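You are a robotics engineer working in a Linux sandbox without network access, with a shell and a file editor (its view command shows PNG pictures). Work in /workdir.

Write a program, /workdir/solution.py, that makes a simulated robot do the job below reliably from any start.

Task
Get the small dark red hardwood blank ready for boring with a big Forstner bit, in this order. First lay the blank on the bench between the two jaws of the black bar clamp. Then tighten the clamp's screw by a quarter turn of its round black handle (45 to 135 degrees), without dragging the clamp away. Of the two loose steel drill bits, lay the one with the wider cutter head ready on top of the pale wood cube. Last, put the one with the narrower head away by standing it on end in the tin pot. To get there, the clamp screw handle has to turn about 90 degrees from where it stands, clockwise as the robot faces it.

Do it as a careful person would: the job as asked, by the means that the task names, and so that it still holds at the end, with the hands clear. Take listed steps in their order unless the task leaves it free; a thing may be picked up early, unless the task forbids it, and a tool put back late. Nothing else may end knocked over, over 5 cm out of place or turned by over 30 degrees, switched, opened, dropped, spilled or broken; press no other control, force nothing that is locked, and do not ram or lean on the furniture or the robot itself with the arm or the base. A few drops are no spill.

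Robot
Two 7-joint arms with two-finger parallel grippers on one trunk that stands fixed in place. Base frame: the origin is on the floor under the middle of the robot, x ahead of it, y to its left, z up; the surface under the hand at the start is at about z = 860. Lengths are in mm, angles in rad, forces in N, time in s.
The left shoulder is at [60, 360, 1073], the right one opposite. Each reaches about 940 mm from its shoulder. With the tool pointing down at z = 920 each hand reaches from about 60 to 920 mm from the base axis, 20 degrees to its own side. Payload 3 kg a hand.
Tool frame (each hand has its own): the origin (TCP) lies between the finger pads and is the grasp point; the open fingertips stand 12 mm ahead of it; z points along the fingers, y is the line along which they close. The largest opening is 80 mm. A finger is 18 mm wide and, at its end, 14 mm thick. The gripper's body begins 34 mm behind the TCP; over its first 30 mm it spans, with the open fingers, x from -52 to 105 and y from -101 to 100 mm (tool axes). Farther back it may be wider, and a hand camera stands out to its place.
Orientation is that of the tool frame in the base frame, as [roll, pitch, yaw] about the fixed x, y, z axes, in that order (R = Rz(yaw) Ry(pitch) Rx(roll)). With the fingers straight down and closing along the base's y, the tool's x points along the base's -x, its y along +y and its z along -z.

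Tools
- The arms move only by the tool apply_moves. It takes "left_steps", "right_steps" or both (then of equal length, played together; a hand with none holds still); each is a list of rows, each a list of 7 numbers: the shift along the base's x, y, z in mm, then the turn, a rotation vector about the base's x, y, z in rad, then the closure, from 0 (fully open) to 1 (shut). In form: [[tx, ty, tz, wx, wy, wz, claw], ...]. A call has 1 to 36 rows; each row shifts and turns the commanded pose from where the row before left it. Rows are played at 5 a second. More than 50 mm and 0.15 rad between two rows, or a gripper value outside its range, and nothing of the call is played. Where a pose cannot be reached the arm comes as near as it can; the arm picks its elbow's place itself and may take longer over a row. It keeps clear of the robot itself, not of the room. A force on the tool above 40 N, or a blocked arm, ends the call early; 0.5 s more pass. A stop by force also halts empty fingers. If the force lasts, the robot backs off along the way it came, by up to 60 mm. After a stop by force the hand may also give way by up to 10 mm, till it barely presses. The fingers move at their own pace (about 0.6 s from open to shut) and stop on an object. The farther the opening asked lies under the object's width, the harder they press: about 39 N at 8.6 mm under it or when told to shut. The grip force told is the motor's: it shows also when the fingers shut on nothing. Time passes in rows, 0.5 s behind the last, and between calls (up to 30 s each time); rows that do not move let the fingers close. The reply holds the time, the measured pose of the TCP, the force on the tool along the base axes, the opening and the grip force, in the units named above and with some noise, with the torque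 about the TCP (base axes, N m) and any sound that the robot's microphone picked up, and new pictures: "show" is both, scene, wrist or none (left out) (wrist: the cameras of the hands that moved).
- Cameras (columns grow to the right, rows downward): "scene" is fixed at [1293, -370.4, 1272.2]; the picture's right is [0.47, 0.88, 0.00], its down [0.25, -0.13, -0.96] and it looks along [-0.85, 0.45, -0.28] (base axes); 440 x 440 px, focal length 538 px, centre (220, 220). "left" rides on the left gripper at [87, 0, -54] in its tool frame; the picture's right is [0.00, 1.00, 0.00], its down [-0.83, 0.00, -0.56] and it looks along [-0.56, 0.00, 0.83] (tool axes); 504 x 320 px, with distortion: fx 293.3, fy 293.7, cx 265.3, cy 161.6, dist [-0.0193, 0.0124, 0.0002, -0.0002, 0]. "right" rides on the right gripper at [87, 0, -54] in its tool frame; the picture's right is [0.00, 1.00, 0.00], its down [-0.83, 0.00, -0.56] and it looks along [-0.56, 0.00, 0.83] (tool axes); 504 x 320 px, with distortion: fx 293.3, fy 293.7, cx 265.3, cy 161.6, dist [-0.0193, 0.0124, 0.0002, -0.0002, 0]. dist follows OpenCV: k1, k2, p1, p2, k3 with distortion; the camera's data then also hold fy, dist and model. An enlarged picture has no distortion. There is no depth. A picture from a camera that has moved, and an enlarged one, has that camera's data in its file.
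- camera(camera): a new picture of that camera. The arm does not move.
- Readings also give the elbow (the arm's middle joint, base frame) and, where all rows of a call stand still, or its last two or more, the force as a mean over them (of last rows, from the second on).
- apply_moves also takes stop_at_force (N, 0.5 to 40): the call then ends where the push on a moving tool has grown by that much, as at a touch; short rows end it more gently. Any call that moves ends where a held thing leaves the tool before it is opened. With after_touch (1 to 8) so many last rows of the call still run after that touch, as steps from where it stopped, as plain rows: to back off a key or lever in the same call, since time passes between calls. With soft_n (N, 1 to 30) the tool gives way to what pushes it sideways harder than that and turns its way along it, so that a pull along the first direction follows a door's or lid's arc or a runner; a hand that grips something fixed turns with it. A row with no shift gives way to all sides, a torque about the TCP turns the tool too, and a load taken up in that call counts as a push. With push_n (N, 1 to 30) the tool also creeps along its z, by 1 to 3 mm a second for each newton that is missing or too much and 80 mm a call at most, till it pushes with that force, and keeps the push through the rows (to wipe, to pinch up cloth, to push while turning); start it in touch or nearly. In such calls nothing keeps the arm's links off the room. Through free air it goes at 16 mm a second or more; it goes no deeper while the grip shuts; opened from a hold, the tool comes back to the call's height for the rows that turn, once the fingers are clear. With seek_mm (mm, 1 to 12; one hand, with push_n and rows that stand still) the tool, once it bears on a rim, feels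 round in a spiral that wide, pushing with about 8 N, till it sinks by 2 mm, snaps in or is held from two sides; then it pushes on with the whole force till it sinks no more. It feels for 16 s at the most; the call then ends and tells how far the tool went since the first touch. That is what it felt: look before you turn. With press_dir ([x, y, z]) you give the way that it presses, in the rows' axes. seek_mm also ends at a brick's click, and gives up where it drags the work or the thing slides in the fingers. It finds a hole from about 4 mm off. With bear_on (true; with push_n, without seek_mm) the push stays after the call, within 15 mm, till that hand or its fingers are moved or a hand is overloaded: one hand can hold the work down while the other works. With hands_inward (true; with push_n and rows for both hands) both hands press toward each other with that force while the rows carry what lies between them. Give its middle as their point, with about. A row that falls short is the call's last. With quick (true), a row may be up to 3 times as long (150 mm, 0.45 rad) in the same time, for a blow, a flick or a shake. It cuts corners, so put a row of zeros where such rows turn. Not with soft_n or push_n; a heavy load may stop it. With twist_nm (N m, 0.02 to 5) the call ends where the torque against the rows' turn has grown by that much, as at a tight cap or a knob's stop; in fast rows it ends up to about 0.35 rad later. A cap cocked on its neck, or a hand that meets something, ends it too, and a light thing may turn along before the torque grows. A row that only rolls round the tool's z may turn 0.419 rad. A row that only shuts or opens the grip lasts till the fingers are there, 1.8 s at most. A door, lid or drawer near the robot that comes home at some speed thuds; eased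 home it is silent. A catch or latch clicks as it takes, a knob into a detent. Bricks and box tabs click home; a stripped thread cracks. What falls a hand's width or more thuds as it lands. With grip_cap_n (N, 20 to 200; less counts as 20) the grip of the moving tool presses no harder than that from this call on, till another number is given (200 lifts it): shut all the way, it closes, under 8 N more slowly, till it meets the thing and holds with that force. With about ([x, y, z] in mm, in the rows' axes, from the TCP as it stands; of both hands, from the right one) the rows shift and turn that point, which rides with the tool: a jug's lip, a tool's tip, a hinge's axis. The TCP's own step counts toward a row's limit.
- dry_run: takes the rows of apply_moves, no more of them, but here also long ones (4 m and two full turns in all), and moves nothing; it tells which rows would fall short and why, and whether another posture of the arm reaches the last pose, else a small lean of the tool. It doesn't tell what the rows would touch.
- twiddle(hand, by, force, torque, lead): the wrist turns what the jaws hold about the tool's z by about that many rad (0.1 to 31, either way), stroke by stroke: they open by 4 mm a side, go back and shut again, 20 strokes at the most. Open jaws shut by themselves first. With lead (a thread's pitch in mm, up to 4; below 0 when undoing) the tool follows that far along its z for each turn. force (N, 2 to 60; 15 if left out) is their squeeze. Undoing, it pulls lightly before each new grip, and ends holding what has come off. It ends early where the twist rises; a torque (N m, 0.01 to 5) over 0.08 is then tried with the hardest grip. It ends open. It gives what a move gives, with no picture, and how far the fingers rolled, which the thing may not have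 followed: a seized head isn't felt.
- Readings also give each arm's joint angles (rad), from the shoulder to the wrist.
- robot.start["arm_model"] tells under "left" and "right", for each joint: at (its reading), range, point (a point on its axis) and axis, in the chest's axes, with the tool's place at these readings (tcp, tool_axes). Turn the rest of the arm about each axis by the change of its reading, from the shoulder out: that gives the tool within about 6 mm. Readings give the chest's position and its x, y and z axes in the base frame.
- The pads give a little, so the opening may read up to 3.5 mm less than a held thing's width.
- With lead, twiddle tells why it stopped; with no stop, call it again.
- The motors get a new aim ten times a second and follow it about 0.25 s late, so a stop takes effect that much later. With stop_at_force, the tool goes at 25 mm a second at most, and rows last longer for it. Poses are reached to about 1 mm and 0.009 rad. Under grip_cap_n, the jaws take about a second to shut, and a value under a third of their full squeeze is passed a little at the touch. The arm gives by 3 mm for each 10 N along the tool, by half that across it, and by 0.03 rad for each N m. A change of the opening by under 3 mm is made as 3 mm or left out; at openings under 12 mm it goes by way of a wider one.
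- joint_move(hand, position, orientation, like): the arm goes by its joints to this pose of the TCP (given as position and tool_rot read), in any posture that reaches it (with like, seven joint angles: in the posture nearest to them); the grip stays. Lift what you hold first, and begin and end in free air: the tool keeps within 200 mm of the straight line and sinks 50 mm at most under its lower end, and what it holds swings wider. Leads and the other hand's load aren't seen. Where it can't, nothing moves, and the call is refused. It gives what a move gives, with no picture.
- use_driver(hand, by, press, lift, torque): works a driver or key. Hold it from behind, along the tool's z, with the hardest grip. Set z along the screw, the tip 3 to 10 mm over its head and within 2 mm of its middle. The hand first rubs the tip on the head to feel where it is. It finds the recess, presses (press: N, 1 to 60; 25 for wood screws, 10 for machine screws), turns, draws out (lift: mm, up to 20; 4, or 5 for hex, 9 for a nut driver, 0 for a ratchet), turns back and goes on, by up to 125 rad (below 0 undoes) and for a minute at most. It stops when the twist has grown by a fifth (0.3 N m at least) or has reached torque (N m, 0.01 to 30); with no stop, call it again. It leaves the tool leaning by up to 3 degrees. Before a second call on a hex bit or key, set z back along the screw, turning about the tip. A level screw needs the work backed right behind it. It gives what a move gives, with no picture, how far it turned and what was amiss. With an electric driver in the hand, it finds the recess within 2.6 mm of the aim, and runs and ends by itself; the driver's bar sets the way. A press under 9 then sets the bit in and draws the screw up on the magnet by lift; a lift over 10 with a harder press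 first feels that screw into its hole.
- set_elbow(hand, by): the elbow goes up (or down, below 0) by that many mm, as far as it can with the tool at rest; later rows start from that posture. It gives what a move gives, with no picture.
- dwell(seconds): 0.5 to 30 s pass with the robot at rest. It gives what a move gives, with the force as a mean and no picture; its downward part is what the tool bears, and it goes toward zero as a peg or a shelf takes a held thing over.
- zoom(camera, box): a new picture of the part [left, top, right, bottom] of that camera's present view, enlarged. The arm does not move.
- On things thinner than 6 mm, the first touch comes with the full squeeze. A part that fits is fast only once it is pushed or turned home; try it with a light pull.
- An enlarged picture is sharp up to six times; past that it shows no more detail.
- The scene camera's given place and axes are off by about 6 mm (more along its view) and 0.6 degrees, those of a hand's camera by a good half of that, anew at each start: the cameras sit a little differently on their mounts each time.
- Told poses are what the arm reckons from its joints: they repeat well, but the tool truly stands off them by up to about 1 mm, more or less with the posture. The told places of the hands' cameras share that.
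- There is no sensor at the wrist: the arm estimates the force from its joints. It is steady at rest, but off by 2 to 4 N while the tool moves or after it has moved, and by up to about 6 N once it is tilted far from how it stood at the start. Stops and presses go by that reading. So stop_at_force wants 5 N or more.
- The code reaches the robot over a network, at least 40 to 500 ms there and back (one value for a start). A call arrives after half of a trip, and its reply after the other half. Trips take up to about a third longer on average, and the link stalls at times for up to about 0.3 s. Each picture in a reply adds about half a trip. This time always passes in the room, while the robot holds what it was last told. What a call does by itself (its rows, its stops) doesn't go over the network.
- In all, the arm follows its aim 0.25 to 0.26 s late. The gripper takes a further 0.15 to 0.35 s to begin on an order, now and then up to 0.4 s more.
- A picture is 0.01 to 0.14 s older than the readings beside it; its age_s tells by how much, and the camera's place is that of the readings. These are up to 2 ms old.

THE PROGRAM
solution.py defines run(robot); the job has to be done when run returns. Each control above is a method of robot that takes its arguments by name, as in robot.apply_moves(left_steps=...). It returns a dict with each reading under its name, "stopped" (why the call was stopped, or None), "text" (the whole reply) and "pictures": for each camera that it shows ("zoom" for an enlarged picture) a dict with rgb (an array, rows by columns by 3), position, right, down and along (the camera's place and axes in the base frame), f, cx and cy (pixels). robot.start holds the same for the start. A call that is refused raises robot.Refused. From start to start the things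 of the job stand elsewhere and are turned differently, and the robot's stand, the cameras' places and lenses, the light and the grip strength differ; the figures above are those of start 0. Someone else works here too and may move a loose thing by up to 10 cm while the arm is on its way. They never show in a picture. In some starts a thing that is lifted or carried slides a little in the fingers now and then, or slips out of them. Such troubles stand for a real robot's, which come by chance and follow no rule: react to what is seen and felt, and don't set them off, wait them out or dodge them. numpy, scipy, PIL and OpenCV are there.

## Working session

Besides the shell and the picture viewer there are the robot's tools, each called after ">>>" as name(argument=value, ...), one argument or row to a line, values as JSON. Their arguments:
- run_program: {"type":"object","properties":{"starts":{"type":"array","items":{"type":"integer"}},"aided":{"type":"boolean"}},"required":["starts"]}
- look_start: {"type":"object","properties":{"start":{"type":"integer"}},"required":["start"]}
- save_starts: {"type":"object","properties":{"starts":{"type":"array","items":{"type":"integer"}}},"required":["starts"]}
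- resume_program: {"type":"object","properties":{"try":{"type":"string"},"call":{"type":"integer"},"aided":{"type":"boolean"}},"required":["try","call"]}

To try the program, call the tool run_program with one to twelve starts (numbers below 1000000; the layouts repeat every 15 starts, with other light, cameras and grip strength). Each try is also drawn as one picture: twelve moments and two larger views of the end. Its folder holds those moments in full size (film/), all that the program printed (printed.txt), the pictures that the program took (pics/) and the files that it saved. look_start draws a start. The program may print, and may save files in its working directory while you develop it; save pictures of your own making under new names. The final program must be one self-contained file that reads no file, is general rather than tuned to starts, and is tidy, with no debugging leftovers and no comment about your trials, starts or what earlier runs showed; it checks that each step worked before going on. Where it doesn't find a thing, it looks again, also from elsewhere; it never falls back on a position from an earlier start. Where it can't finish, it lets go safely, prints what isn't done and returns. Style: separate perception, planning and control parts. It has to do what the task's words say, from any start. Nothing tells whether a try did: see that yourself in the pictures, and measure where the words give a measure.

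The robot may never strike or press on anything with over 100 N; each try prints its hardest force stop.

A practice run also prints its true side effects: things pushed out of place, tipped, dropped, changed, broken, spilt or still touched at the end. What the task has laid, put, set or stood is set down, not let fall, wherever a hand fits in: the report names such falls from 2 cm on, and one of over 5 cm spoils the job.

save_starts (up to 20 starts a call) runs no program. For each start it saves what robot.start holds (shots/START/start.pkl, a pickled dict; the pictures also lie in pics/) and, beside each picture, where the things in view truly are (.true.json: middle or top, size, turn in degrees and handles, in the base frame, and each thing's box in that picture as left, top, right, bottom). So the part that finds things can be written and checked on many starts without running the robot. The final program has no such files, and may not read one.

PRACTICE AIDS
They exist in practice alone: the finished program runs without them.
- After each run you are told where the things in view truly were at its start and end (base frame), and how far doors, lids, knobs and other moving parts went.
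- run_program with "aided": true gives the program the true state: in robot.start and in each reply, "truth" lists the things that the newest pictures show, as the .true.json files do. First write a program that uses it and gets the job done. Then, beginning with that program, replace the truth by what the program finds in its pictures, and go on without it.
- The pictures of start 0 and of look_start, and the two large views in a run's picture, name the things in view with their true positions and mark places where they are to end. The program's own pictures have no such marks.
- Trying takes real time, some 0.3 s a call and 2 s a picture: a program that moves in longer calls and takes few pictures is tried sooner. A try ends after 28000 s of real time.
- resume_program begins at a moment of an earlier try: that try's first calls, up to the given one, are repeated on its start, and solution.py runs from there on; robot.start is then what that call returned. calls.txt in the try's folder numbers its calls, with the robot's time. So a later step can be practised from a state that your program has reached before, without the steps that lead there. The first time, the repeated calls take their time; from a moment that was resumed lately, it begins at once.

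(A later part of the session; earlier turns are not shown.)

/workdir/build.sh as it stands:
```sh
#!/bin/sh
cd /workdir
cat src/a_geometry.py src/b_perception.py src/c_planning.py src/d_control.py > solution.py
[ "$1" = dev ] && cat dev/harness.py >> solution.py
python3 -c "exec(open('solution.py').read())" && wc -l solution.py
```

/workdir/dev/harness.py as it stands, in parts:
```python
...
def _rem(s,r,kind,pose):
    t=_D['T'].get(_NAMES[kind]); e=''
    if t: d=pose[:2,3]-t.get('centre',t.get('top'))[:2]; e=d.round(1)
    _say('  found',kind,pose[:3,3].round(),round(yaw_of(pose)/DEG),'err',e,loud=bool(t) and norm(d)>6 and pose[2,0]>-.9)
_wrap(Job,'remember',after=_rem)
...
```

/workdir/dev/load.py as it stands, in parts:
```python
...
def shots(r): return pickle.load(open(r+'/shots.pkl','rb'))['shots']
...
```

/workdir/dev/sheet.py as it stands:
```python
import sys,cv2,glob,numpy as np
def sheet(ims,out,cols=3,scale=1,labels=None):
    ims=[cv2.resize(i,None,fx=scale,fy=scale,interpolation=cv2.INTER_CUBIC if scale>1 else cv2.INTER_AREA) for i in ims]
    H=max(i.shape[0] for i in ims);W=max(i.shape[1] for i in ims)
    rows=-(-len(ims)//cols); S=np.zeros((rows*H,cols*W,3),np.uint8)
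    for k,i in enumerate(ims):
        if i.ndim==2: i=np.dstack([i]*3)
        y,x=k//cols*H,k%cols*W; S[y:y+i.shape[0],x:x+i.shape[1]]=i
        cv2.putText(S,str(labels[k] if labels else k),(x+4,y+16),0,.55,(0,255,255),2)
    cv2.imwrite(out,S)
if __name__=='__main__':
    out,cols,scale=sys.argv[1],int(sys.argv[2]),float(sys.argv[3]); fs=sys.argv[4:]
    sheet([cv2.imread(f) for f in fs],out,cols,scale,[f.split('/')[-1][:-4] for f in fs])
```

```bash
cd /workdir; cat runs/012_start34/trace.txt | cut -c1-130
```

```text
  0 STAGE survey 
  4 shot 0 right [ 485.  -40. 1201.] [0.4 0.1 0.2 1.6 0.1 1.7 0.6]
  8 shot 1 right [ 650.  -52. 1094.] [ 0.3  0.4  0.3  1.4 -0.3  1.4 -0.9]
 12 shot 2 right [ 770.  -47. 1196.] [ 0.1  0.4  0.5  1.4 -0.5  0.8 -2.7]
 28 shot 3 left [ 629.  192. 1162.] [-0.1  0.1  0.5  1.7 -0.2  1.4  1.8]
 33 shot 4 left [ 485.  110. 1199.] [-0.1 -0.1  0.5  1.8  0.2  1.7  0.4]
 37 shot 5 left [ 650.  122. 1094.] [-0.   0.4  0.6  1.6 -0.4  1.4 -1. ]
 41 shot 6 left [ 770.  158. 1197.] [-0.4  0.3  0.8  1.6 -0.5  0.7 -2.8]
 41     rated clamp 0.43 [635.  83.] 1.1s
 41   found clamp [635.  83. 860.] 0 err [-0.1 -2.7]
 41     rated cube 0.38 [ 516. -158.] 0.9s
 41     rated cube 0.07 [538. 433.] 0.9s
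 41     rated cube 0.09 [411. 148.] 0.8s
 41   found cube [ 516. -158.  860.] 61 err [ 1.3 -1.6]
 41     rated pot 0.39 [927. 234.] 0.1s
 41     rated pot 0.02 [404. 391.] 0.1s
 41   found pot [927. 234. 860.] 0 err [-0.3 -0.9]
 41     rated blank 0.43 [654. -47.] 0.1s
 41   found blank [654. -47. 860.] 167 err [-0.8 -0.3]
 41     rated wide bit 0.45 [558. -42.] 0.7s
 41     rated wide bit -0.38 [496. 453.] 1.6s
 41     rated wide bit -0.38 [510. 378.] 1.1s
 41   found wide bit [558. -42. 873.] -31 err [ 0.1 -0.2]
 41     rated narrow bit 0.50 [763. -11.] 0.6s
 41     rated narrow bit -0.29 [939. 449.] 0.6s
 41     rated narrow bit -0.38 [895. 513.] 0.6s
 41   found narrow bit [763. -11. 868.] -14 err [-0.  0.]
 41   press (array([694., 374.]), 90) [690.0, 500.0, 1179.0]
 41 STAGE fetch blank
 75     best_plan right cost 0.2 [ 0.  0. 17.] [ 0.  0. -1.] w22 o44 0.5s
 81 shot 7 right [668. -52. 987.] [ 0.4  0.5  0.   1.6 -0.   1.  -2.4]
 81     rated blank 0.43 [655. -48.] 0.1s
 81   found blank [655. -48. 860.] 166 err [ 0.2 -1.1]
 81     best_plan right cost -0.1 [ 0.  0. 17.] [ 0.  0. -1.] w22 o44 0.4s
 89   touched None
 91   seized 21.7
 93 STAGE deliver blank
 98 shot 8 right [594.  84. 997.] [ 1.   0.5 -0.4  1.5  0.2  1.1  0.6]
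 98   in hand blank [-0.5  0.5  0.9] tilt 1 width 21.7
 98     rated clamp 0.39 [635.  81.] 0.4s
 98   found clamp [635.  81. 860.] -1 err [ 0.2 -4.5]
 98 STAGE put blank
106 stop stopped in row 16 (right hand): the force on the tool changed by as much as was asked; the
106   touched 7.4
109 STAGE seek blank
111 shot 9 right [ 649.   74. 1003.] [ 0.7  0.8 -0.3  1.   0.5  1.6  1. ]
111     rated blank 0.44 [635.  82.] 0.1s
111   found blank [635.  82. 860.] -1 err [ 0.5 -0.9]
111 STAGE tighten 
122 shot 10 left [453.  85. 998.] [ 0.1 -0.1  0.5  2.4  0.1  0.9  0.5]
122     rated clamp 0.25 [635.  80.] 0.4s
122   found clamp [635.  80. 860.] -1 err [-0.4 -6. ]
122   turned 0 clarity 0.87 0.0
129   touched None
130   seized 26.5
137 shot 11 left [453.  84. 997.] [ 0.3 -0.1  0.3  2.4  0.   0.8  0.6]
137     rated clamp 0.25 [632.  80.] 0.4s
137   found clamp [632.  80. 860.] -2 err [-0.7 -7.6]
137   turned 28 clarity 0.80 22.8
145   touched None
146   seized 26.2
151 shot 12 left [453.  84. 998.] [ 0.5 -0.1  0.1  2.4  0.   0.8  0.6]
151     rated clamp 0.25 [633.  81.] 0.5s
151   found clamp [633.  81. 860.] -2 err [-0.9 -7.1]
151   turned 50 clarity 0.93 44.9
159   touched None
160   seized 26.5
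165 shot 13 left [454.  84. 998.] [ 0.7 -0.1 -0.   2.4 -0.   0.8  0.6]
165     rated clamp 0.26 [635.  82.] 0.5s
165   found clamp [635.  82. 860.] -1 err [ 0.6 -6.7]
165   turned 66 clarity 0.91 67.9
172   touched None
174   seized 26.5
178 shot 14 left [452.  84. 998.] [ 0.8 -0.1 -0.2  2.4 -0.   0.9  0.6]
178     rated clamp 0.26 [636.  82.] 0.4s
178   found clamp [636.  82. 860.] -1 err [ 1.5 -6.6]
178   turned 90 clarity 0.86 90.4
178 STAGE fetch wide bit
184     best_plan right cost 6.8 [-40.   0.   8.] [ 0.41 -0.   -0.91] w35 o53 1.2s
191 shot 15 right [549. -38. 989.] [ 0.6  0.2  0.1  2.1 -0.4  0.8 -1.7]
191     rated wide bit 0.35 [558. -42.] 0.3s
191   found wide bit [558. -42. 873.] -31 err [0.2 0.1]
191     best_plan right cost 6.8 [-42.   0.   7.] [ 0.64 -0.   -0.77] w35 o53 0.7s
198   touched None
200   seized 33.3
202 STAGE deliver wide bit
204 shot 16 right [ 484. -166. 1035.] [ 0.6 -0.4 -0.3  2.7 -0.5  0.3 -2.6]
204   in hand wide bit [ 0.1  0.2 -1.6] tilt 100 width 33.3
204     rated cube 0.39 [ 515. -157.] 0.3s
204   found cube [ 515. -157.  860.] 62 err [ 0.2 -1.5]
204 STAGE put wide bit
209 stop stopped in row 8 (right hand): the force on the tool changed by as much as was asked; the 
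209   touched 9.0
211 STAGE seek wide bit
213 shot 17 right [ 479. -169. 1075.] [ 0.6 -0.5 -0.3  2.7 -0.5  0.3 -2.6]
213     rated cube 0.27 [ 514. -158.] 0.4s
213   found cube [ 514. -158.  860.] 63 err [-0.6 -1.9]
213     rated wide bit 0.38 [ 519. -157.] 0.3s
213   found wide bit [ 519. -157.  938.] 17 err [-0.2 -1.3]
213 STAGE fetch narrow bit
223     best_plan left cost 1.8 [-44.   0.   6.] [ 0.56 -0.   -0.83] w20 o36 0.3s
230 shot 18 left [727.  -4. 990.] [ 0.5  0.5 -0.   1.7 -0.3  0.4 -2.6]
230     rated narrow bit 0.39 [762. -10.] 0.3s
230   found narrow bit [762. -10. 868.] -14 err [-0.6  0.9]
230     best_plan left cost 2.0 [-44.   0.   6.] [ 0.56 -0.   -0.83] w20 o36 0.2s
237   touched None
238   seized 18.5
240 STAGE deliver narrow bit
246 shot 19 left [ 832.  180. 1061.] [ 0.7  0.6 -0.6  1.4  0.4  0.8 -0.1]
246   in hand narrow bit [ 0.5  0.6 -0.9] tilt 150 width 18.5
246     rated pot 0.23 [926. 234.] 0.0s
246   found pot [926. 234. 860.] 0 err [-0.9 -0.8]
246 STAGE put narrow bit
251   touched None
251 shot 20 left [ 926.  233. 1026.] [ 0.4  0.9 -0.2  1.3  0.7  0.  -0.5]
251   in hand narrow bit [ 0.5  0.1 -0.7] tilt 179 width 18.5
251     rim_offset 0.5 0.3s
255   touched None
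257 STAGE seek narrow bit
263 shot 21 left [ 895.  218. 1057.] [ 0.3  0.8 -0.2  1.1 -0.3  0.8 -2.4]
263     rated pot 0.34 [927. 235.] 0.0s
263   found pot [927. 235. 860.] 0 err [-0.4 -0.2]
263     detail_in_pot 189 0.0s
263   found narrow bit [927. 235. 911.] 0 err [-7.4  1.8]
263 STAGE inspect 
263 STAGE seek clamp
266 shot 22 left [ 597.   66. 1097.] [ 0.8  0.  -0.2  2.1 -0.7  0.8 -1.7]
266     rated clamp 0.41 [635.  87.] 0.4s
266   found clamp [635.  87. 860.] 1 err [ 0.8 -2. ]
266 STAGE seek blank
268 shot 23 left [598.  66. 997.] [ 0.8  0.2 -0.2  2.1 -0.8  0.6 -1.6]
268     rated blank 0.43 [635.  83.] 0.1s
268   found blank [635.  83. 860.] -1 err [-0.4  0.4]
268 STAGE seek wide bit
271 shot 24 left [ 481. -174. 1075.] [ 1.1  0.4 -0.1  1.6 -0.6  1.1 -1.4]
271     rated cube 0.23 [ 515. -156.] 0.3s
271   found cube [ 515. -156.  860.] 63 err [-0.3 -0.5]
271     rated wide bit 0.38 [ 518. -156.] 0.3s
271   found wide bit [ 518. -156.  938.] 16 err [-0.8 -0.4]
271 STAGE finish 
281 The job is done.
```

View /workdir/runs/012_start34/film.png

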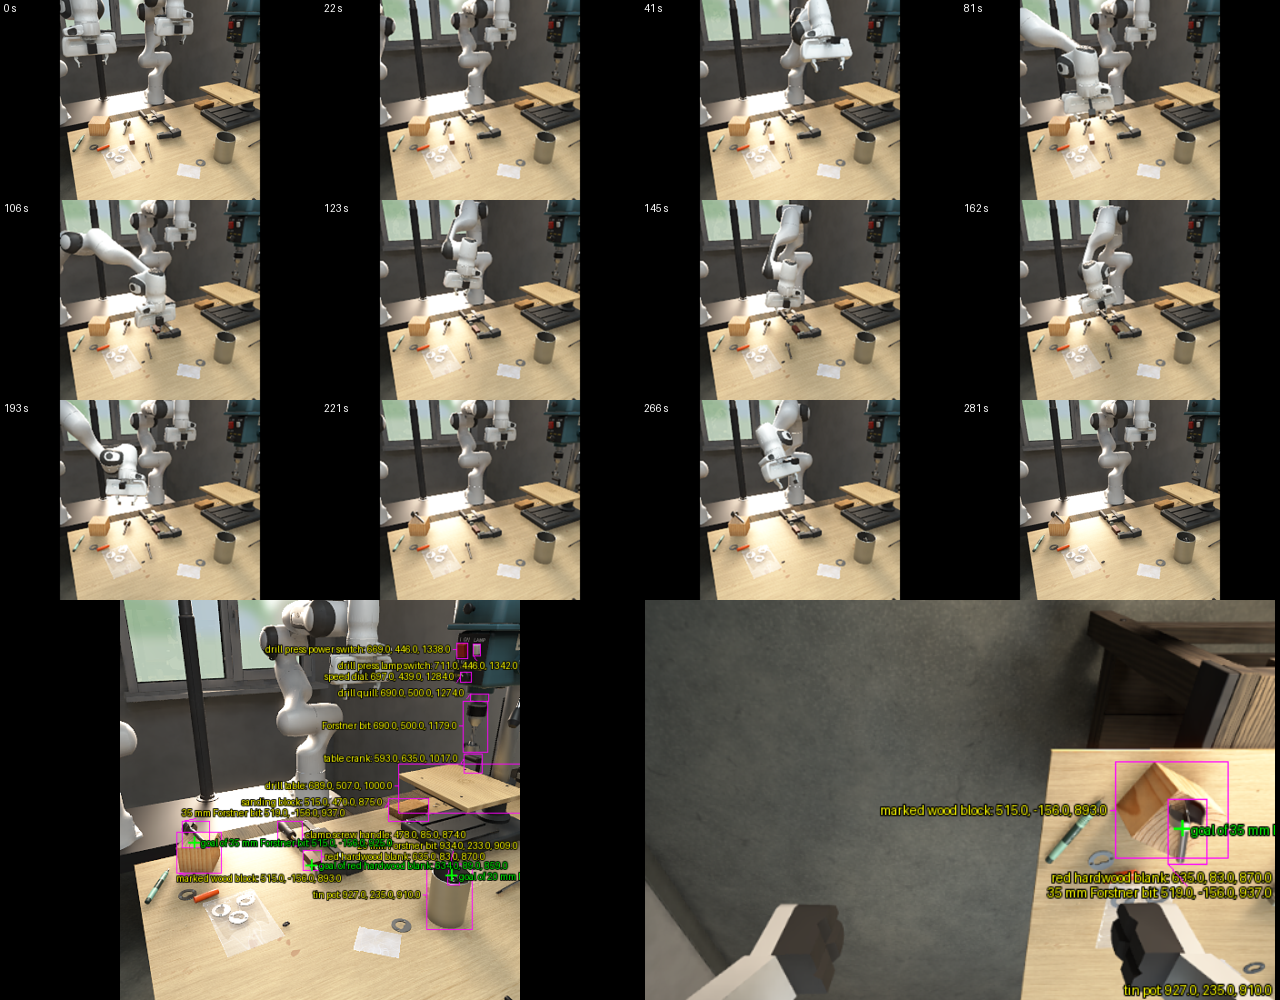

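```bash
cd /workdir; sed -i 's/norm(d)>6 and pose/norm(d)>(10 if kind==CLAMP else 6) and pose/' dev/harness.py; ./build.sh dev
```

```text
1611 solution.py
```

>>> run_program(
  starts=[30,31,33,35,37,39,41,43],
  aided=true,
)

```text
start 30: the program ran to its end; ended at 264 s after 105 calls; force stops 0; side effects: none; picture: runs/013_start30/film.png
truly, at the start (base frame, mm): red hardwood blank middle [600.0, 118.0, 870.0], turned 24.0 degrees; clamp jaws top [585.0, 186.0, 859.0], turned 180.0 degrees; clamp screw handle middle [427.0, 184.0, 874.0], turned to 0.0 degrees (shut 0.0, open 2880.0); 35 mm Forstner bit middle [508.0, 58.0, 872.0], turned -90.0 degrees; marked block top top [465.0, -56.0, 925.0], turned -118.0 degrees; 20 mm Forstner bit middle [713.0, 89.0, 868.0], turned -90.0 degrees; tin pot middle [897.0, -14.0, 910.0], turned 67.0 degrees; clamp release tab middle [473.0, 238.0, 875.0], turned to -0.0 degrees (shut 0.0, open 7.0); sliding jaw middle [499.0, 230.0, 875.0], slid to -0.0 (shut 100.0, open -60.0); marked wood block middle [465.0, -56.0, 893.0], turned -118.0 degrees; swivel pad middle [528.0, 184.0, 874.0], slid to 0.0 (shut -1.0, open 25.0); green marker middle [518.0, -157.0, 866.0], turned -118.0 degrees; opener plate middle [577.0, -107.0, 861.0], turned -70.0 degrees; orange marker cap middle [606.0, -73.0, 866.0], turned -169.0 degrees; bar clamp middle [537.0, 216.0, 875.0], turned 180.0 degrees; opener plate middle [663.0, -57.0, 863.0], turned -20.0 degrees
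truly, at the end (base frame, mm): red hardwood blank middle [584.0, 183.0, 870.0], turned -1.0 degrees; clamp jaws top [585.0, 189.0, 859.0], turned -179.0 degrees; clamp screw handle middle [428.0, 185.0, 874.0], turned to 86.9 degrees (shut 0.0, open 2880.0); 35 mm Forstner bit middle [470.0, -54.0, 937.0], turned -43.0 degrees; marked block top top [465.0, -56.0, 925.0], turned -118.0 degrees; 20 mm Forstner bit middle [891.0, -16.0, 908.0], turned -172.0 degrees; tin pot middle [897.0, -14.0, 910.0], turned 67.0 degrees; clamp release tab middle [472.0, 240.0, 875.0], turned to -0.0 degrees (shut 0.0, open 7.0); sanding block middle [465.0, 570.0, 875.0], turned -84.0 degrees; sliding jaw middle [499.0, 233.0, 875.0], slid to 0.0 (shut 100.0, open -60.0); drill table middle [639.0, 607.0, 1000.0], slid to -0.0 (shut -4.0, open 60.0); swivel pad middle [529.0, 186.0, 874.0], slid to 0.7 (shut -1.0, open 25.0); green marker middle [518.0, -157.0, 866.0], turned -118.0 degrees
truly, parts that move: clamp screw handle turns from 0 (shut) to 2880 (open) degrees: 0 at the start, 0 to 86.9 on the way, 86.9 at the end; clamp release tab turns from 0 (shut) to 7 (open) degrees: -0 at the start, -0 to -0 on the way, -0 at the end; sliding jaw slides from 100 (shut) to -60 (open) mm: -0 at the start, -0.1 to 0.1 on the way, 0 at the end; swivel pad slides from -1 (shut) to 25 (open) mm: 0 at the start, 0 to 0.7 on the way, 0.7 at the end; drill table slides from -4 (shut) to 60 (open) mm: -0 at the start, -0 to -0 on the way, -0 at the end
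234   in hand narrow bit [ 2.4 -0.2 -3.9] tilt 176 width 18.6
264 The job is done.

start 31: the program ran to its end; ended at 264 s after 108 calls; force stops 0; side effects: none; picture: runs/013_start31/film.png
truly, at the start (base frame, mm): red hardwood blank middle [643.0, -46.0, 870.0], turned -102.0 degrees; clamp jaws top [635.0, 136.0, 859.0], turned 180.0 degrees; clamp screw handle middle [477.0, 134.0, 874.0], turned to 0.0 degrees (shut 0.0, open 2880.0); 35 mm Forstner bit middle [558.0, 8.0, 872.0], turned -90.0 degrees; marked block top top [515.0, -106.0, 925.0], turned -118.0 degrees; 20 mm Forstner bit middle [763.0, 39.0, 868.0], turned -90.0 degrees; tin pot middle [848.0, 280.0, 910.0], turned -159.0 degrees; marked wood block middle [515.0, -106.0, 893.0], turned -118.0 degrees; clamp release tab middle [523.0, 187.0, 875.0], turned to -0.0 degrees (shut 0.0, open 7.0); sliding jaw middle [549.0, 180.0, 875.0], slid to -0.0 (shut 100.0, open -60.0); speed dial middle [697.0, 489.0, 1284.0], turned to -55.0 degrees (shut -55.0, open 55.0); drill press power switch middle [669.0, 496.0, 1338.0], turned to -14.0 degrees (shut -14.0, open 14.0); green marker middle [568.0, -207.0, 866.0], turned -118.0 degrees; Forstner bit middle [690.0, 550.0, 1179.0], turned to 0.0 degrees (shut 0.0, open 360.0); swivel pad middle [578.0, 134.0, 874.0], slid to 0.0 (shut -1.0, open 25.0); opener plate middle [627.0, -157.0, 861.0], turned -70.0 degrees
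truly, at the end (base frame, mm): red hardwood blank middle [636.0, 131.0, 870.0], turned 179.0 degrees; clamp jaws top [634.0, 137.0, 859.0], turned 180.0 degrees; clamp screw handle middle [477.0, 135.0, 874.0], turned to 86.3 degrees (shut 0.0, open 2880.0); 35 mm Forstner bit middle [522.0, -107.0, 937.0], turned -43.0 degrees; marked block top top [515.0, -106.0, 925.0], turned -118.0 degrees; tin pot middle [848.0, 280.0, 910.0], turned -159.0 degrees; drill press power switch middle [669.0, 496.0, 1338.0], turned to -14.0 degrees (shut -14.0, open 14.0); speed dial middle [697.0, 489.0, 1284.0], turned to -55.0 degrees (shut -55.0, open 55.0); Forstner bit middle [690.0, 550.0, 1179.0], turned to 0.0 degrees (shut 0.0, open 360.0); sanding block middle [515.0, 520.0, 875.0], turned -84.0 degrees; drill quill middle [690.0, 550.0, 1274.0], slid to -0.0 (shut 0.0, open 60.0); drill press lamp switch middle [711.0, 496.0, 1342.0], turned to -14.0 degrees (shut -14.0, open 14.0); clamp release tab middle [522.0, 189.0, 875.0], turned to -0.0 degrees (shut 0.0, open 7.0); table crank middle [593.0, 685.0, 1017.0], turned to -0.0 degrees (shut -180.0, open 2700.0); drill table middle [689.0, 557.0, 1000.0], slid to -0.0 (shut -4.0, open 60.0); sliding jaw middle [549.0, 182.0, 875.0], slid to 0.2 (shut 100.0, open -60.0)
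truly, parts that move: clamp screw handle turns from 0 (shut) to 2880 (open) degrees: 0 at the start, 0 to 86.3 on the way, 86.3 at the end; clamp release tab turns from 0 (shut) to 7 (open) degrees: -0 at the start, -0 to -0 on the way, -0 at the end; sliding jaw slides from 100 (shut) to -60 (open) mm: -0 at the start, -0 to 0.5 on the way, 0.2 at the end; speed dial turns from -55 (shut) to 55 (open) degrees: -55 at the start, -55 to -55 on the way, -55 at the end; drill press power switch turns from -14 (shut) to 14 (open) degrees: -14 at the start, -14 to -14 on the way, -14 at the end; Forstner bit turns from 0 (shut) to 360 (open) degrees: 0 at the start, 0 to 0 on the way, 0 at the end; swivel pad slides from -1 (shut) to 25 (open) mm: 0 at the start, 0 to 0.7 on the way, 0.7 at the end; drill quill slides from 0 (shut) to 60 (open) mm: -0 at the start, -0 to -0 on the way, -0 at the end
264 The job is done.

start 33: the program ran to its end; ended at 273 s after 108 calls; force stops 0; side effects: none; picture: runs/013_start33/film.png
truly, at the start (base frame, mm): red hardwood blank middle [698.0, -45.0, 870.0], turned 89.0 degrees; clamp jaws top [685.0, 86.0, 859.0], turned 180.0 degrees; clamp screw handle middle [527.0, 84.0, 874.0], turned to 0.0 degrees (shut 0.0, open 2880.0); 35 mm Forstner bit middle [608.0, -42.0, 872.0], turned -90.0 degrees; marked block top top [565.0, -156.0, 925.0], turned -118.0 degrees; 20 mm Forstner bit middle [813.0, -11.0, 868.0], turned -90.0 degrees; tin pot middle [848.0, 79.0, 910.0], turned -81.0 degrees; green marker middle [618.0, -257.0, 866.0], turned -118.0 degrees; marked wood block middle [565.0, -156.0, 893.0], turned -118.0 degrees; opener plate middle [677.0, -207.0, 861.0], turned -70.0 degrees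; orange marker cap middle [706.0, -173.0, 866.0], turned -169.0 degrees; opener plate middle [763.0, -157.0, 863.0], turned -20.0 degrees; Forstner bit middle [740.0, 500.0, 1179.0], turned to 0.0 degrees (shut 0.0, open 360.0); opener plate middle [753.0, -103.0, 863.0], turned 110.0 degrees; clamp release tab middle [573.0, 138.0, 875.0], turned to -0.0 degrees (shut 0.0, open 7.0); opener plate middle [799.0, -132.0, 863.0], turned -130.0 degrees
truly, at the end (base frame, mm): red hardwood blank middle [682.0, 82.0, 870.0], turned -1.0 degrees; clamp jaws top [685.0, 87.0, 859.0], turned 180.0 degrees; clamp screw handle middle [529.0, 85.0, 874.0], turned to 86.9 degrees (shut 0.0, open 2880.0); 35 mm Forstner bit middle [575.0, -150.0, 937.0], turned -38.0 degrees; marked block top top [565.0, -156.0, 925.0], turned -118.0 degrees; 20 mm Forstner bit middle [853.0, 76.0, 909.0], turned 143.0 degrees; tin pot middle [848.0, 79.0, 910.0], turned -81.0 degrees; marked wood block middle [565.0, -156.0, 893.0], turned -118.0 degrees
truly, parts that move: clamp screw handle turns from 0 (shut) to 2880 (open) degrees: 0 at the start, 0 to 86.9 on the way, 86.9 at the end; Forstner bit turns from 0 (shut) to 360 (open) degrees: 0 at the start, 0 to 0 on the way, 0 at the end; clamp release tab turns from 0 (shut) to 7 (open) degrees: -0 at the start, -0 to -0 on the way, -0 at the end; swivel pad slides from -1 (shut) to 25 (open) mm: 0 at the start, 0 to 0.7 on the way, 0.7 at the end; sliding jaw slides from 100 (shut) to -60 (open) mm: -0 at the start, -0 to 0.8 on the way, 0.7 at the end; drill table slides from -4 (shut) to 60 (open) mm: -0 at the start, -0 to -0 on the way, -0 at the end
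273 The job is done.

start 35: the program ran to its end; ended at 477 s after 186 calls; force stops 0; side effects: bit is still touched; pot is still touched; picture: runs/013_start35/film.png
truly, at the start (base frame, mm): red hardwood blank middle [591.0, 96.0, 870.0], turned 64.0 degrees; clamp jaws top [596.0, 277.0, 859.0], turned -174.0 degrees; clamp screw handle middle [440.0, 257.0, 874.0], turned to 0.0 degrees (shut 0.0, open 2880.0); 35 mm Forstner bit middle [508.0, 58.0, 872.0], turned -90.0 degrees; marked block top top [465.0, -56.0, 925.0], turned -118.0 degrees; 20 mm Forstner bit middle [713.0, 89.0, 868.0], turned -90.0 degrees; tin pot middle [884.0, 22.0, 910.0], turned 105.0 degrees; speed dial middle [647.0, 539.0, 1284.0], turned to -55.0 degrees (shut -55.0, open 55.0); drill press power switch middle [619.0, 546.0, 1338.0], turned to -14.0 degrees (shut -14.0, open 14.0); drill press lamp switch middle [661.0, 546.0, 1342.0], turned to -14.0 degrees (shut -14.0, open 14.0); drill quill middle [640.0, 600.0, 1274.0], slid to -0.0 (shut 0.0, open 60.0); Forstner bit middle [640.0, 600.0, 1179.0], turned to 0.0 degrees (shut 0.0, open 360.0); drill table middle [639.0, 607.0, 1000.0], slid to -0.0 (shut -4.0, open 60.0); bar clamp middle [546.0, 301.0, 875.0], turned -174.0 degrees; orange marker cap middle [606.0, -73.0, 866.0], turned -169.0 degrees; opener plate middle [577.0, -107.0, 861.0], turned -70.0 degrees
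truly, at the end (base frame, mm): 35 mm Forstner bit middle [470.0, -57.0, 937.0], turned -43.0 degrees; marked block top top [465.0, -56.0, 925.0], turned -118.0 degrees; 20 mm Forstner bit middle [876.0, -90.0, 927.0], turned -120.0 degrees; tin pot middle [884.0, 22.0, 910.0], turned 106.0 degrees; black tape wad middle [758.0, 43.0, 863.0], turned -76.0 degrees; parts bag middle [709.0, -28.0, 862.0]; opener plate middle [699.0, -32.0, 863.0], turned -130.0 degrees; opener plate middle [663.0, -57.0, 863.0], turned -20.0 degrees; opener plate middle [653.0, -3.0, 863.0], turned 110.0 degrees; milky empty bag middle [879.0, 177.0, 862.0]; orange marker cap middle [606.0, -73.0, 866.0], turned -169.0 degrees; steel marking rule middle [1065.0, 80.0, 860.0], turned -90.0 degrees; opener plate middle [577.0, -107.0, 861.0], turned -70.0 degrees; opener plate middle [860.0, 240.0, 861.0], turned -60.0 degrees; green marker middle [518.0, -157.0, 866.0], turned -118.0 degrees; marked wood block middle [465.0, -56.0, 893.0], turned -118.0 degrees
truly, parts that move: clamp screw handle turns from 0 (shut) to 2880 (open) degrees: 0 at the start, 0 to 86.8 on the way, 86.8 at the end; speed dial turns from -55 (shut) to 55 (open) degrees: -55 at the start, -55 to -55 on the way, -55 at the end; drill press power switch turns from -14 (shut) to 14 (open) degrees: -14 at the start, -14 to -14 on the way, -14 at the end; drill press lamp switch turns from -14 (shut) to 14 (open) degrees: -14 at the start, -14 to -14 on the way, -14 at the end; drill quill slides from 0 (shut) to 60 (open) mm: -0 at the start, -0 to -0 on the way, -0 at the end; Forstner bit turns from 0 (shut) to 360 (open) degrees: 0 at the start, 0 to 0 on the way, 0 at the end; drill table slides from -4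 (shut) to 60 (open) mm: -0 at the start, -0 to -0 on the way, -0 at the end; clamp release tab turns from 0 (shut) to 7 (open) degrees: -0 at the start, -0 to -0 on the way, -0 at the end
110   found clamp [595. 267. 860.] 4 err [ -0.8 -10.1]
227 Setback: the pot is not where it was.
242 Setback: the pot is not where it was.
258 Setback: the pot is not where it was.
274 Setback: the pot is not where it was.
290 Setback: the pot is not where it was.
305 Setback: the pot is not where it was.
321 Setback: the pot is not where it was.
338 Setback: the pot is not where it was.
353 Setback: the pot is not where it was.
369 Setback: the pot is not where it was.
385 Setback: the pot is not where it was.
401 Setback: the pot is not where it was.
417 Setback: the pot is not where it was.
432 Setback: the pot is not where it was.
448 Setback: the pot is not where it was.
461 Setback: the narrow bit did not come to rest at the height of its place.
469 Setback: the narrow bit did not come to rest at the height of its place.
477 Setback: the narrow bit did not come to rest at the height of its place.
477 Not done, or not seen to be done: stand the narrow bit in the pot.

start 37: the program ran to its end; ended at 309 s after 107 calls; force stops 0; side effects: none; picture: runs/013_start37/film.png
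truly, at the start (base frame, mm): red hardwood blank middle [635.0, -2.0, 870.0], turned -70.0 degrees; clamp jaws top [635.0, 136.0, 859.0], turned 180.0 degrees; clamp screw handle middle [477.0, 134.0, 874.0], turned to 0.0 degrees (shut 0.0, open 2880.0); 35 mm Forstner bit middle [558.0, 8.0, 872.0], turned -90.0 degrees; marked block top top [488.0, -100.0, 925.0], turned 1.0 degrees; 20 mm Forstner bit middle [763.0, 39.0, 868.0], turned -90.0 degrees; tin pot middle [958.0, -123.0, 910.0], turned -136.0 degrees; marked wood block middle [488.0, -100.0, 893.0], turned 1.0 degrees; clamp release tab middle [523.0, 187.0, 875.0], turned to -0.0 degrees (shut 0.0, open 7.0); sliding jaw middle [549.0, 180.0, 875.0], slid to -0.0 (shut 100.0, open -60.0); green marker middle [568.0, -207.0, 866.0], turned -118.0 degrees; swivel pad middle [578.0, 134.0, 874.0], slid to 0.0 (shut -1.0, open 25.0); opener plate middle [627.0, -157.0, 861.0], turned -70.0 degrees; bar clamp middle [587.0, 166.0, 875.0], turned 180.0 degrees; orange marker cap middle [656.0, -123.0, 866.0], turned -169.0 degrees
truly, at the end (base frame, mm): red hardwood blank middle [635.0, 133.0, 870.0], turned 179.0 degrees; clamp jaws top [634.0, 135.0, 859.0], turned 180.0 degrees; clamp screw handle middle [478.0, 134.0, 874.0], turned to 88.0 degrees (shut 0.0, open 2880.0); 35 mm Forstner bit middle [493.0, -96.0, 938.0], turned -7.0 degrees; marked block top top [488.0, -100.0, 925.0], turned 1.0 degrees; 20 mm Forstner bit middle [961.0, -118.0, 909.0], turned 179.0 degrees; tin pot middle [958.0, -123.0, 910.0], turned -136.0 degrees; clamp release tab middle [523.0, 188.0, 875.0], turned to -0.0 degrees (shut 0.0, open 7.0); sliding jaw middle [550.0, 181.0, 875.0], slid to 0.2 (shut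 100.0, open -60.0); green marker middle [568.0, -207.0, 866.0], turned -118.0 degrees; marked wood block middle [488.0, -100.0, 893.0], turned 1.0 degrees
truly, parts that move: clamp screw handle turns from 0 (shut) to 2880 (open) degrees: 0 at the start, 0 to 88 on the way, 88 at the end; clamp release tab turns from 0 (shut) to 7 (open) degrees: -0 at the start, -0 to -0 on the way, -0 at the end; sliding jaw slides from 100 (shut) to -60 (open) mm: -0 at the start, -0 to 0.2 on the way, 0.2 at the end; swivel pad slides from -1 (shut) to 25 (open) mm: 0 at the start, 0 to 0.7 on the way, 0.7 at the end; drill table slides from -4 (shut) to 60 (open) mm: -0 at the start, -0 to -0 on the way, -0 at the end
309 The job is done.

start 39: the program ran to its end; ended at 815 s after 244 calls; force stops 0; side effects: none; picture: runs/013_start39/film.png
truly, at the start (base frame, mm): red hardwood blank middle [702.0, 41.0, 870.0], turned 29.0 degrees; clamp jaws top [685.0, 136.0, 859.0], turned 180.0 degrees; clamp screw handle middle [527.0, 134.0, 874.0], turned to 0.0 degrees (shut 0.0, open 2880.0); 35 mm Forstner bit middle [608.0, 8.0, 872.0], turned -90.0 degrees; marked block top top [594.0, -104.0, 925.0], turned -148.0 degrees; 20 mm Forstner bit middle [813.0, 39.0, 868.0], turned -90.0 degrees; tin pot middle [846.0, 263.0, 910.0], turned -107.0 degrees; drill press power switch middle [719.0, 496.0, 1338.0], turned to -14.0 degrees (shut -14.0, open 14.0); speed dial middle [747.0, 489.0, 1284.0], turned to -55.0 degrees (shut -55.0, open 55.0); drill quill middle [740.0, 550.0, 1274.0], slid to -0.0 (shut 0.0, open 60.0); Forstner bit middle [740.0, 550.0, 1179.0], turned to 0.0 degrees (shut 0.0, open 360.0); marked wood block middle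 [594.0, -104.0, 893.0], turned -148.0 degrees; green marker middle [618.0, -207.0, 866.0], turned -118.0 degrees; opener plate middle [677.0, -157.0, 861.0], turned -70.0 degrees; orange marker cap middle [706.0, -123.0, 866.0], turned -169.0 degrees; opener plate middle [763.0, -107.0, 863.0], turned -20.0 degrees
truly, at the end (base frame, mm): red hardwood blank middle [688.0, 132.0, 870.0], turned -1.0 degrees; clamp jaws top [682.0, 135.0, 859.0], turned 179.0 degrees; clamp screw handle middle [525.0, 135.0, 874.0], turned to 90.2 degrees (shut 0.0, open 2880.0); 35 mm Forstner bit middle [594.0, -100.0, 938.0], turned -75.0 degrees; marked block top top [594.0, -104.0, 925.0], turned -148.0 degrees; 20 mm Forstner bit middle [813.0, 39.0, 868.0], turned -90.0 degrees; tin pot middle [846.0, 263.0, 910.0], turned -107.0 degrees; sanding block middle [565.0, 520.0, 875.0], turned -84.0 degrees; drill press power switch middle [719.0, 496.0, 1338.0], turned to -14.0 degrees (shut -14.0, open 14.0); speed dial middle [747.0, 489.0, 1284.0], turned to -55.0 degrees (shut -55.0, open 55.0); Forstner bit middle [740.0, 550.0, 1179.0], turned to 0.0 degrees (shut 0.0, open 360.0); drill quill middle [740.0, 550.0, 1274.0], slid to -0.0 (shut 0.0, open 60.0); clamp release tab middle [571.0, 188.0, 875.0], turned to -0.0 degrees (shut 0.0, open 7.0)
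truly, parts that move: clamp screw handle turns from 0 (shut) to 2880 (open) degrees: 0 at the start, 0 to 90.3 on the way, 90.2 at the end; drill press power switch turns from -14 (shut) to 14 (open) degrees: -14 at the start, -14 to -14 on the way, -14 at the end; speed dial turns from -55 (shut) to 55 (open) degrees: -55 at the start, -55 to -55 on the way, -55 at the end; drill quill slides from 0 (shut) to 60 (open) mm: -0 at the start, -0 to -0 on the way, -0 at the end; Forstner bit turns from 0 (shut) to 360 (open) degrees: 0 at the start, 0 to 0 on the way, 0 at the end; swivel pad slides from -1 (shut) to 25 (open) mm: 0 at the start, 0 to 0.8 on the way, 0.8 at the end; clamp release tab turns from 0 (shut) to 7 (open) degrees: -0 at the start, -0 to -0 on the way, -0 at the end; sliding jaw slides from 100 (shut) to -60 (open) mm: -0 at the start, -0.2 to 0.1 on the way, -0.2 at the end
19 err [21.7 -7.4]
245 Setback: the wide bit is not where it was.
255   found wide bit [575. -92. 873.] -16 err [-18.6   7.8]
271   found wide bit [ 612. -107.  873.] -18 err [17.5 -6.9]
281 Setback: the wide bit is not where it was.
290   found wide bit [576. -92. 873.] -17 err [-18.    7.9]
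306   found wide bit [ 611. -108.  873.] -18 err [17.3 -7.9]
317 Setback: the wide bit is not where it was.
326   found wide bit [577. -92. 873.] -16 err [-17.4   7.9]
342   found wide bit [ 611. -108.  873.] -18 err [16.5 -7.6]
354 Setback: the wide bit is not where it was.
364   found wide bit [577. -92. 873.] -17 err [-17.4   8. ]
380   found wide bit [ 611. -108.  873.] -18 err [16.7 -7.8]
391 Setback: the wide bit is not where it was.
401   found wide bit [577. -92. 873.] -16 err [-17.   8.]
416   found wide bit [ 609. -106.  873.] -18 err [14.5 -6.4]
425 Setback: the wide bit is not where it was.
434   found wide bit [577. -92. 873.] -17 err [-17.1   7.7]
450   found wide bit [ 610. -108.  873.] -18 err [15.9 -8.2]
462 Setback: the wide bit is not where it was.
472   found wide bit [577. -92. 873.] -16 err [-17.1   7.7]
488   found wide bit [ 610. -107.  873.] -18 err [16.3 -7.2]
500 Setback: the wide bit is not where it was.
511   found wide bit [576. -92. 873.] -17 err [-17.5   7.9]
528   found wide bit [ 611. -107.  873.] -18 err [16.9 -6.6]
539 Setback: the wide bit is not where it was.
550   found wide bit [577. -92. 873.] -16 err [-17.2   7.9]
567   found wide bit [ 610. -106.  873.] -18 err [16.3 -6.1]
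578   found wide bit [579. -92. 873.] -15 err [-15.2   8.1]
587   found wide bit [ 609. -107.  873.] -18 err [15.2 -7. ]
603 Setback: the fingers met something on their way down.
611   found wide bit [576. -92. 873.] -16 err [-17.8   7.8]
627 Setback: the wide bit is not where it was.
638   found wide bit [583. -99. 873.] -14 err [-10.7   0.6]
648   found wide bit [ 606. -101.  873.] -18 err [11.8 -0.6]
657   found wide bit [510. -76. 873.] -9 err [-84.4  23.6]
657 Setback: there is no room to take the wide bit as it lies now.
675 Setback: there is no room to take the wide bit to its place.
757   found cube [464. 167. 860.] 84 err [-130.4  270.7]
764   found wide bit [ 614. -106.  873.] -17 err [20.  -5.9]
782 Setback: the wide bit is not where it was.
794   found wide bit [576. -93. 873.] -16 err [-17.6   6.7]
806 Setback: the wide bit is not where it was.
815 Not done, or not seen to be done: lay the wide bit on the cube; stand the narrow bit in the pot.

start 41: the program ran to its end; ended at 268 s after 110 calls; force stops 0; side effects: none; picture: runs/013_start41/film.png
truly, at the start (base frame, mm): red hardwood blank middle [585.0, -52.0, 870.0], turned -70.0 degrees; clamp jaws top [585.0, 86.0, 859.0], turned 180.0 degrees; clamp screw handle middle [427.0, 84.0, 874.0], turned to 0.0 degrees (shut 0.0, open 2880.0); 35 mm Forstner bit middle [508.0, -42.0, 872.0], turned -90.0 degrees; marked block top top [506.0, -144.0, 925.0], turned -95.0 degrees; 20 mm Forstner bit middle [713.0, -11.0, 868.0], turned -90.0 degrees; tin pot middle [801.0, 244.0, 910.0], turned -155.0 degrees; Forstner bit middle [640.0, 500.0, 1179.0], turned to 0.0 degrees (shut 0.0, open 360.0); marked wood block middle [506.0, -144.0, 893.0], turned -95.0 degrees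; drill table middle [639.0, 507.0, 1000.0], slid to -0.0 (shut -4.0, open 60.0); clamp release tab middle [473.0, 138.0, 875.0], turned to -0.0 degrees (shut 0.0, open 7.0); sliding jaw middle [499.0, 131.0, 875.0], slid to -0.0 (shut 100.0, open -60.0); swivel pad middle [528.0, 84.0, 874.0], slid to 0.0 (shut -1.0, open 25.0); bar clamp middle [537.0, 116.0, 875.0], turned 180.0 degrees; orange marker cap middle [606.0, -173.0, 866.0], turned -169.0 degrees; sanding block middle [465.0, 470.0, 875.0], turned -84.0 degrees
truly, at the end (base frame, mm): red hardwood blank middle [585.0, 82.0, 870.0], turned -1.0 degrees; clamp jaws top [586.0, 88.0, 859.0], turned -180.0 degrees; clamp screw handle middle [430.0, 84.0, 874.0], turned to 89.4 degrees (shut 0.0, open 2880.0); 35 mm Forstner bit middle [509.0, -141.0, 937.0], turned -20.0 degrees; marked block top top [506.0, -144.0, 925.0], turned -95.0 degrees; 20 mm Forstner bit middle [809.0, 242.0, 909.0], turned 157.0 degrees; tin pot middle [801.0, 244.0, 910.0], turned -155.0 degrees; drill table middle [639.0, 507.0, 1000.0], slid to -0.0 (shut -4.0, open 60.0); green marker middle [518.0, -257.0, 866.0], turned -118.0 degrees; marked wood block middle [506.0, -144.0, 893.0], turned -95.0 degrees; clamp release tab middle [475.0, 139.0, 875.0], turned to -0.0 degrees (shut 0.0, open 7.0); sliding jaw middle [501.0, 132.0, 875.0], slid to 1.1 (shut 100.0, open -60.0)
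truly, parts that move: clamp screw handle turns from 0 (shut) to 2880 (open) degrees: 0 at the start, 0 to 89.5 on the way, 89.4 at the end; Forstner bit turns from 0 (shut) to 360 (open) degrees: 0 at the start, 0 to 0 on the way, 0 at the end; drill table slides from -4 (shut) to 60 (open) mm: -0 at the start, -0 to -0 on the way, -0 at the end; clamp release tab turns from 0 (shut) to 7 (open) degrees: -0 at the start, -0 to -0 on the way, -0 at the end; sliding jaw slides from 100 (shut) to -60 (open) mm: -0 at the start, -0 to 1.2 on the way, 1.1 at the end; swivel pad slides from -1 (shut) to 25 (open) mm: 0 at the start, 0 to 0.7 on the way, 0.7 at the end
254 Setback: the left arm fell short: out of reach.
268 The job is done.

start 43: the program ran to its end; ended at 288 s after 108 calls; force stops 0; side effects: none; picture: runs/013_start43/film.png
truly, at the start (base frame, mm): red hardwood blank middle [697.0, -20.0, 870.0], turned 37.0 degrees; clamp jaws top [685.0, 86.0, 859.0], turned 180.0 degrees; clamp screw handle middle [527.0, 84.0, 874.0], turned to 0.0 degrees (shut 0.0, open 2880.0); 35 mm Forstner bit middle [608.0, -42.0, 872.0], turned -90.0 degrees; marked block top top [565.0, -156.0, 925.0], turned -118.0 degrees; 20 mm Forstner bit middle [813.0, -11.0, 868.0], turned -90.0 degrees; tin pot middle [868.0, 126.0, 910.0], turned -171.0 degrees; Forstner bit middle [740.0, 500.0, 1179.0], turned to 0.0 degrees (shut 0.0, open 360.0); marked wood block middle [565.0, -156.0, 893.0], turned -118.0 degrees; green marker middle [618.0, -257.0, 866.0], turned -118.0 degrees; opener plate middle [677.0, -207.0, 861.0], turned -70.0 degrees; drill table middle [739.0, 507.0, 1000.0], slid to -0.0 (shut -4.0, open 60.0); orange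 marker cap middle [706.0, -173.0, 866.0], turned -169.0 degrees; opener plate middle [763.0, -157.0, 863.0], turned -20.0 degrees; clamp release tab middle [573.0, 138.0, 875.0], turned to -0.0 degrees (shut 0.0, open 7.0); sanding block middle [565.0, 470.0, 875.0], turned -84.0 degrees
truly, at the end (base frame, mm): red hardwood blank middle [684.0, 83.0, 870.0], turned 0.0 degrees; clamp jaws top [685.0, 86.0, 859.0], turned 180.0 degrees; clamp screw handle middle [528.0, 85.0, 874.0], turned to 90.8 degrees (shut 0.0, open 2880.0); 35 mm Forstner bit middle [574.0, -150.0, 937.0], turned -36.0 degrees; marked block top top [565.0, -156.0, 925.0], turned -118.0 degrees; 20 mm Forstner bit middle [865.0, 129.0, 907.0], turned 145.0 degrees; tin pot middle [868.0, 126.0, 910.0], turned -170.0 degrees; sanding block middle [565.0, 470.0, 875.0], turned -84.0 degrees; marked wood block middle [565.0, -156.0, 893.0], turned -118.0 degrees
truly, parts that move: clamp screw handle turns from 0 (shut) to 2880 (open) degrees: 0 at the start, 0 to 90.8 on the way, 90.8 at the end; Forstner bit turns from 0 (shut) to 360 (open) degrees: 0 at the start, 0 to 0 on the way, 0 at the end; drill table slides from -4 (shut) to 60 (open) mm: -0 at the start, -0 to -0 on the way, -0 at the end; clamp release tab turns from 0 (shut) to 7 (open) degrees: -0 at the start, -0 to -0 on the way, -0 at the end; table crank turns from -180 (shut) to 2700 (open) degrees: -0 at the start, -0 to -0 on the way, -0 at the end; swivel pad slides from -1 (shut) to 25 (open) mm: 0 at the start, 0 to 0.8 on the way, 0.8 at the end; sliding jaw slides from 100 (shut) to -60 (open) mm: -0 at the start, -0 to 0.5 on the way, 0.5 at the end
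257   in hand narrow bit [ 2.7  0.2 -3.8] tilt 175 width 18.7
288 The job is done.
```

```bash
cd /workdir; awk '$1>=215 && $1<=243' runs/013_start35/trace.txt | cut -c1-110; tail -14 runs/013_start35/trace.txt | cut -c1-110; echo; awk '$1>=205 && $1<=256' runs/013_start39/trace.txt | cut -c1-110; awk '$1>=250 && $1<=262' runs/013_start41/trace.txt | cut -c1-110
cat > dev/show.py <<'E'
import sys,pickle,cv2,numpy as np
sys.path.insert(0,'/workdir/dev')
from sheet import sheet
import glob
ims=[];lab=[]
for a in sys.argv[1:]:
    st,idx=a.split(':'); r=sorted(glob.glob('/workdir/runs/*_start'+st))[-1]; S=pickle.load(open(r+'/shots.pkl','rb'))['shots']
    for i in idx.split(','): ims.append(np.ascontiguousarray(S[int(i)]['pic']['rgb'][:,:,::-1])); lab.append(st+':'+i+' '+S[int(i)]['tag'])
sheet(ims,'/tmp/a.png',3,1,lab)
E
python3 dev/show.py 35:19,20,21 39:17,18,19
```

```text
218   touched None
219   seized 18.8
221 STAGE deliver narrow bit
227 shot 19 left [ 776.   -5. 1061.] [ 1.   0.7 -0.7  1.3  0.5  0.8 -0.2]
227   in hand narrow bit [ 1.2 -1.3  0.2] tilt 149 width 18.8
227     rated pot -0.02 [882.  21.] 0.0s
227     rated pot -0.02 [882.  21.] 0.0s
227     rated pot -0.13 [994. 122.] 0.0s
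227     rated pot -0.06 [994.  47.] 0.0s
227 Setback: the pot is not where it was.
227 STAGE recover narrow bit
231 STAGE deliver narrow bit
231 STAGE seek pot
236 shot 20 left [ 841.   16. 1098.] [ 0.7  0.8 -0.4  1.  -0.   0.9 -2.5]
236   in hand narrow bit [ 1.8  0.1 -1.1] tilt 90 width 18.8
236     rated pot 0.40 [883.  22.] 0.0s
236   found pot [883.  22. 860.] 0 err [-0.6  0.1]
236 STAGE deliver narrow bit
242 shot 21 left [ 779.   -2. 1061.] [ 0.9  0.7 -0.7  1.3  0.6  0.8 -0.2]
242   in hand narrow bit [ 1.6 -1.4 -0.4] tilt 149 width 18.8
242     rated pot -0.05 [882.  21.] 0.0s
242     rated pot -0.05 [882.  21.] 0.0s
242     rated pot -0.13 [995. 124.] 0.0s
242     rated pot -0.08 [995.  52.] 0.0s
242 Setback: the pot is not where it was.
242 STAGE recover narrow bit
448 STAGE finish narrow bit
450 STAGE put narrow bit
461 stop stopped in row 9 (left hand): the force on the tool changed by as much as was asked; the c
461   touched 69.3
461 Setback: the narrow bit did not come to rest at the height of its place.
463 STAGE put narrow bit
469 stop stopped in row 9 (left hand): the force on the tool changed by as much as was asked; the c
469   touched 68.7
469 Setback: the narrow bit did not come to rest at the height of its place.
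471 STAGE put narrow bit
477 stop stopped in row 9 (left hand): the force on the tool changed by as much as was asked; the c
477   touched 69.1
477 Setback: the narrow bit did not come to rest at the height of its place.
477 Not done, or not seen to be done: stand the narrow bit in the pot.

205   seized 33.5
207 STAGE deliver wide bit
210 shot 16 right [ 567. -102. 1036.] [ 0.   0.1  0.5  2.  -0.1  1.   0.7]
210   in hand wide bit [ 1.6 -0.5 -1.6] tilt 99 width 33.5
210     rated cube 0.12 [589. -98.] 0.7s
210     rated cube -0.29 [ 547. -165.] 0.3s
210     rated cube 0.12 [589. -98.] 0.6s
210     rated cube -0.25 [ 597. -164.] 0.3s
210   found cube [589. -98. 860.] 29 err [-4.8  5.7]
210 STAGE put wide bit
218 stop stopped in row 8 (right hand): the force on the tool changed by as much as was asked; the 
218   touched 8.5
221 STAGE seek wide bit
223 shot 17 right [ 632. -111. 1074.] [-0.   0.6  0.5  1.2  0.1  1.8  0.7]
223     rated cube 0.10 [ 593. -104.] 0.8s
223     rated cube 0.10 [ 593. -104.] 0.6s
223     rated cube 0.19 [482. -24.] 0.5s
223     rated cube -0.01 [482.   7.] 0.5s
223   found cube [482. -24. 860.] 1 err [-111.6   80.3]
223     rated wide bit 0.36 [ 595. -100.] 0.3s
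223   found wide bit [ 595. -100.  938.] -17 err [0.6 0.3]
223 STAGE fetch wide bit
232     best_plan right cost 4.2 [-12.   0.   6.] [ 0.16  0.   -0.99] w10 o30 0.8s
236 shot 18 right [ 580.  -95. 1033.] [ 0.1  0.2  0.4  2.  -0.1  1.   0.8]
236     rated wide bit 0.23 [ 616. -107.] 0.7s
236   found wide bit [ 616. -107.  873.] -19 err [21.7 -7.4]
236     best_plan right cost 4.9 [-13.   0.   8.] [ 0.16  0.   -0.99] w10 o30 0.9s
245 shot 19 right [ 631. -112.  987.] [-0.2  0.4  0.7  1.9 -0.3  1.  -2.2]
245     rated wide bit 0.17 [584. -92.] 0.9s
245     rated wide bit -0.11 [ 646. -180.] 0.7s
245     rated wide bit 0.13 [567. -88.] 0.6s
245     rated wide bit -0.38 [ 603. -242.] 0.3s
245 Setback: the wide bit is not where it was.
245 STAGE recover 
253 STAGE seek wide bit
255 shot 20 right [ 576.  -94. 1010.] [-0.   0.1  0.6  2.3 -0.9  0.6 -1.6]
255     rated wide bit -1.00 [ 600. -100.] 0.7s
255     rated wide bit 0.26 [575. -92.] 0.3s
255     rated wide bit -1.00 [ 600. -100.] 0.3s
255     rated wide bit 0.07 [ 659. -113.] 0.3s
255   found wide bit [575. -92. 873.] -16 err [-18.6   7.8]
255 STAGE fetch wide bit
251 shot 23 left [561.  50. 996.] [ 1.3  0.3 -0.6  2.  -0.5  1.  -1.2]
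251     rated blank 0.43 [585.  82.] 0.1s
251   found blank [585.  82. 860.] 179 err [-0.2 -0.4]
251 STAGE seek wide bit
254 Setback: the left arm fell short: out of reach.
254 STAGE recover 
257 STAGE seek wide bit
258 shot 24 left [ 486. -167. 1072.] [ 1.4  0.6 -0.5  1.3 -0.3  1.5 -1.2]
258     rated cube 0.31 [ 507. -144.] 0.4s
258   found cube [ 507. -144.  860.] 84 err [0.8 0. ]
258     rated wide bit 0.36 [ 509. -142.] 0.3s
258   found wide bit [ 509. -142.  938.] 39 err [ 0.1 -0.6]
258 STAGE finish 
```

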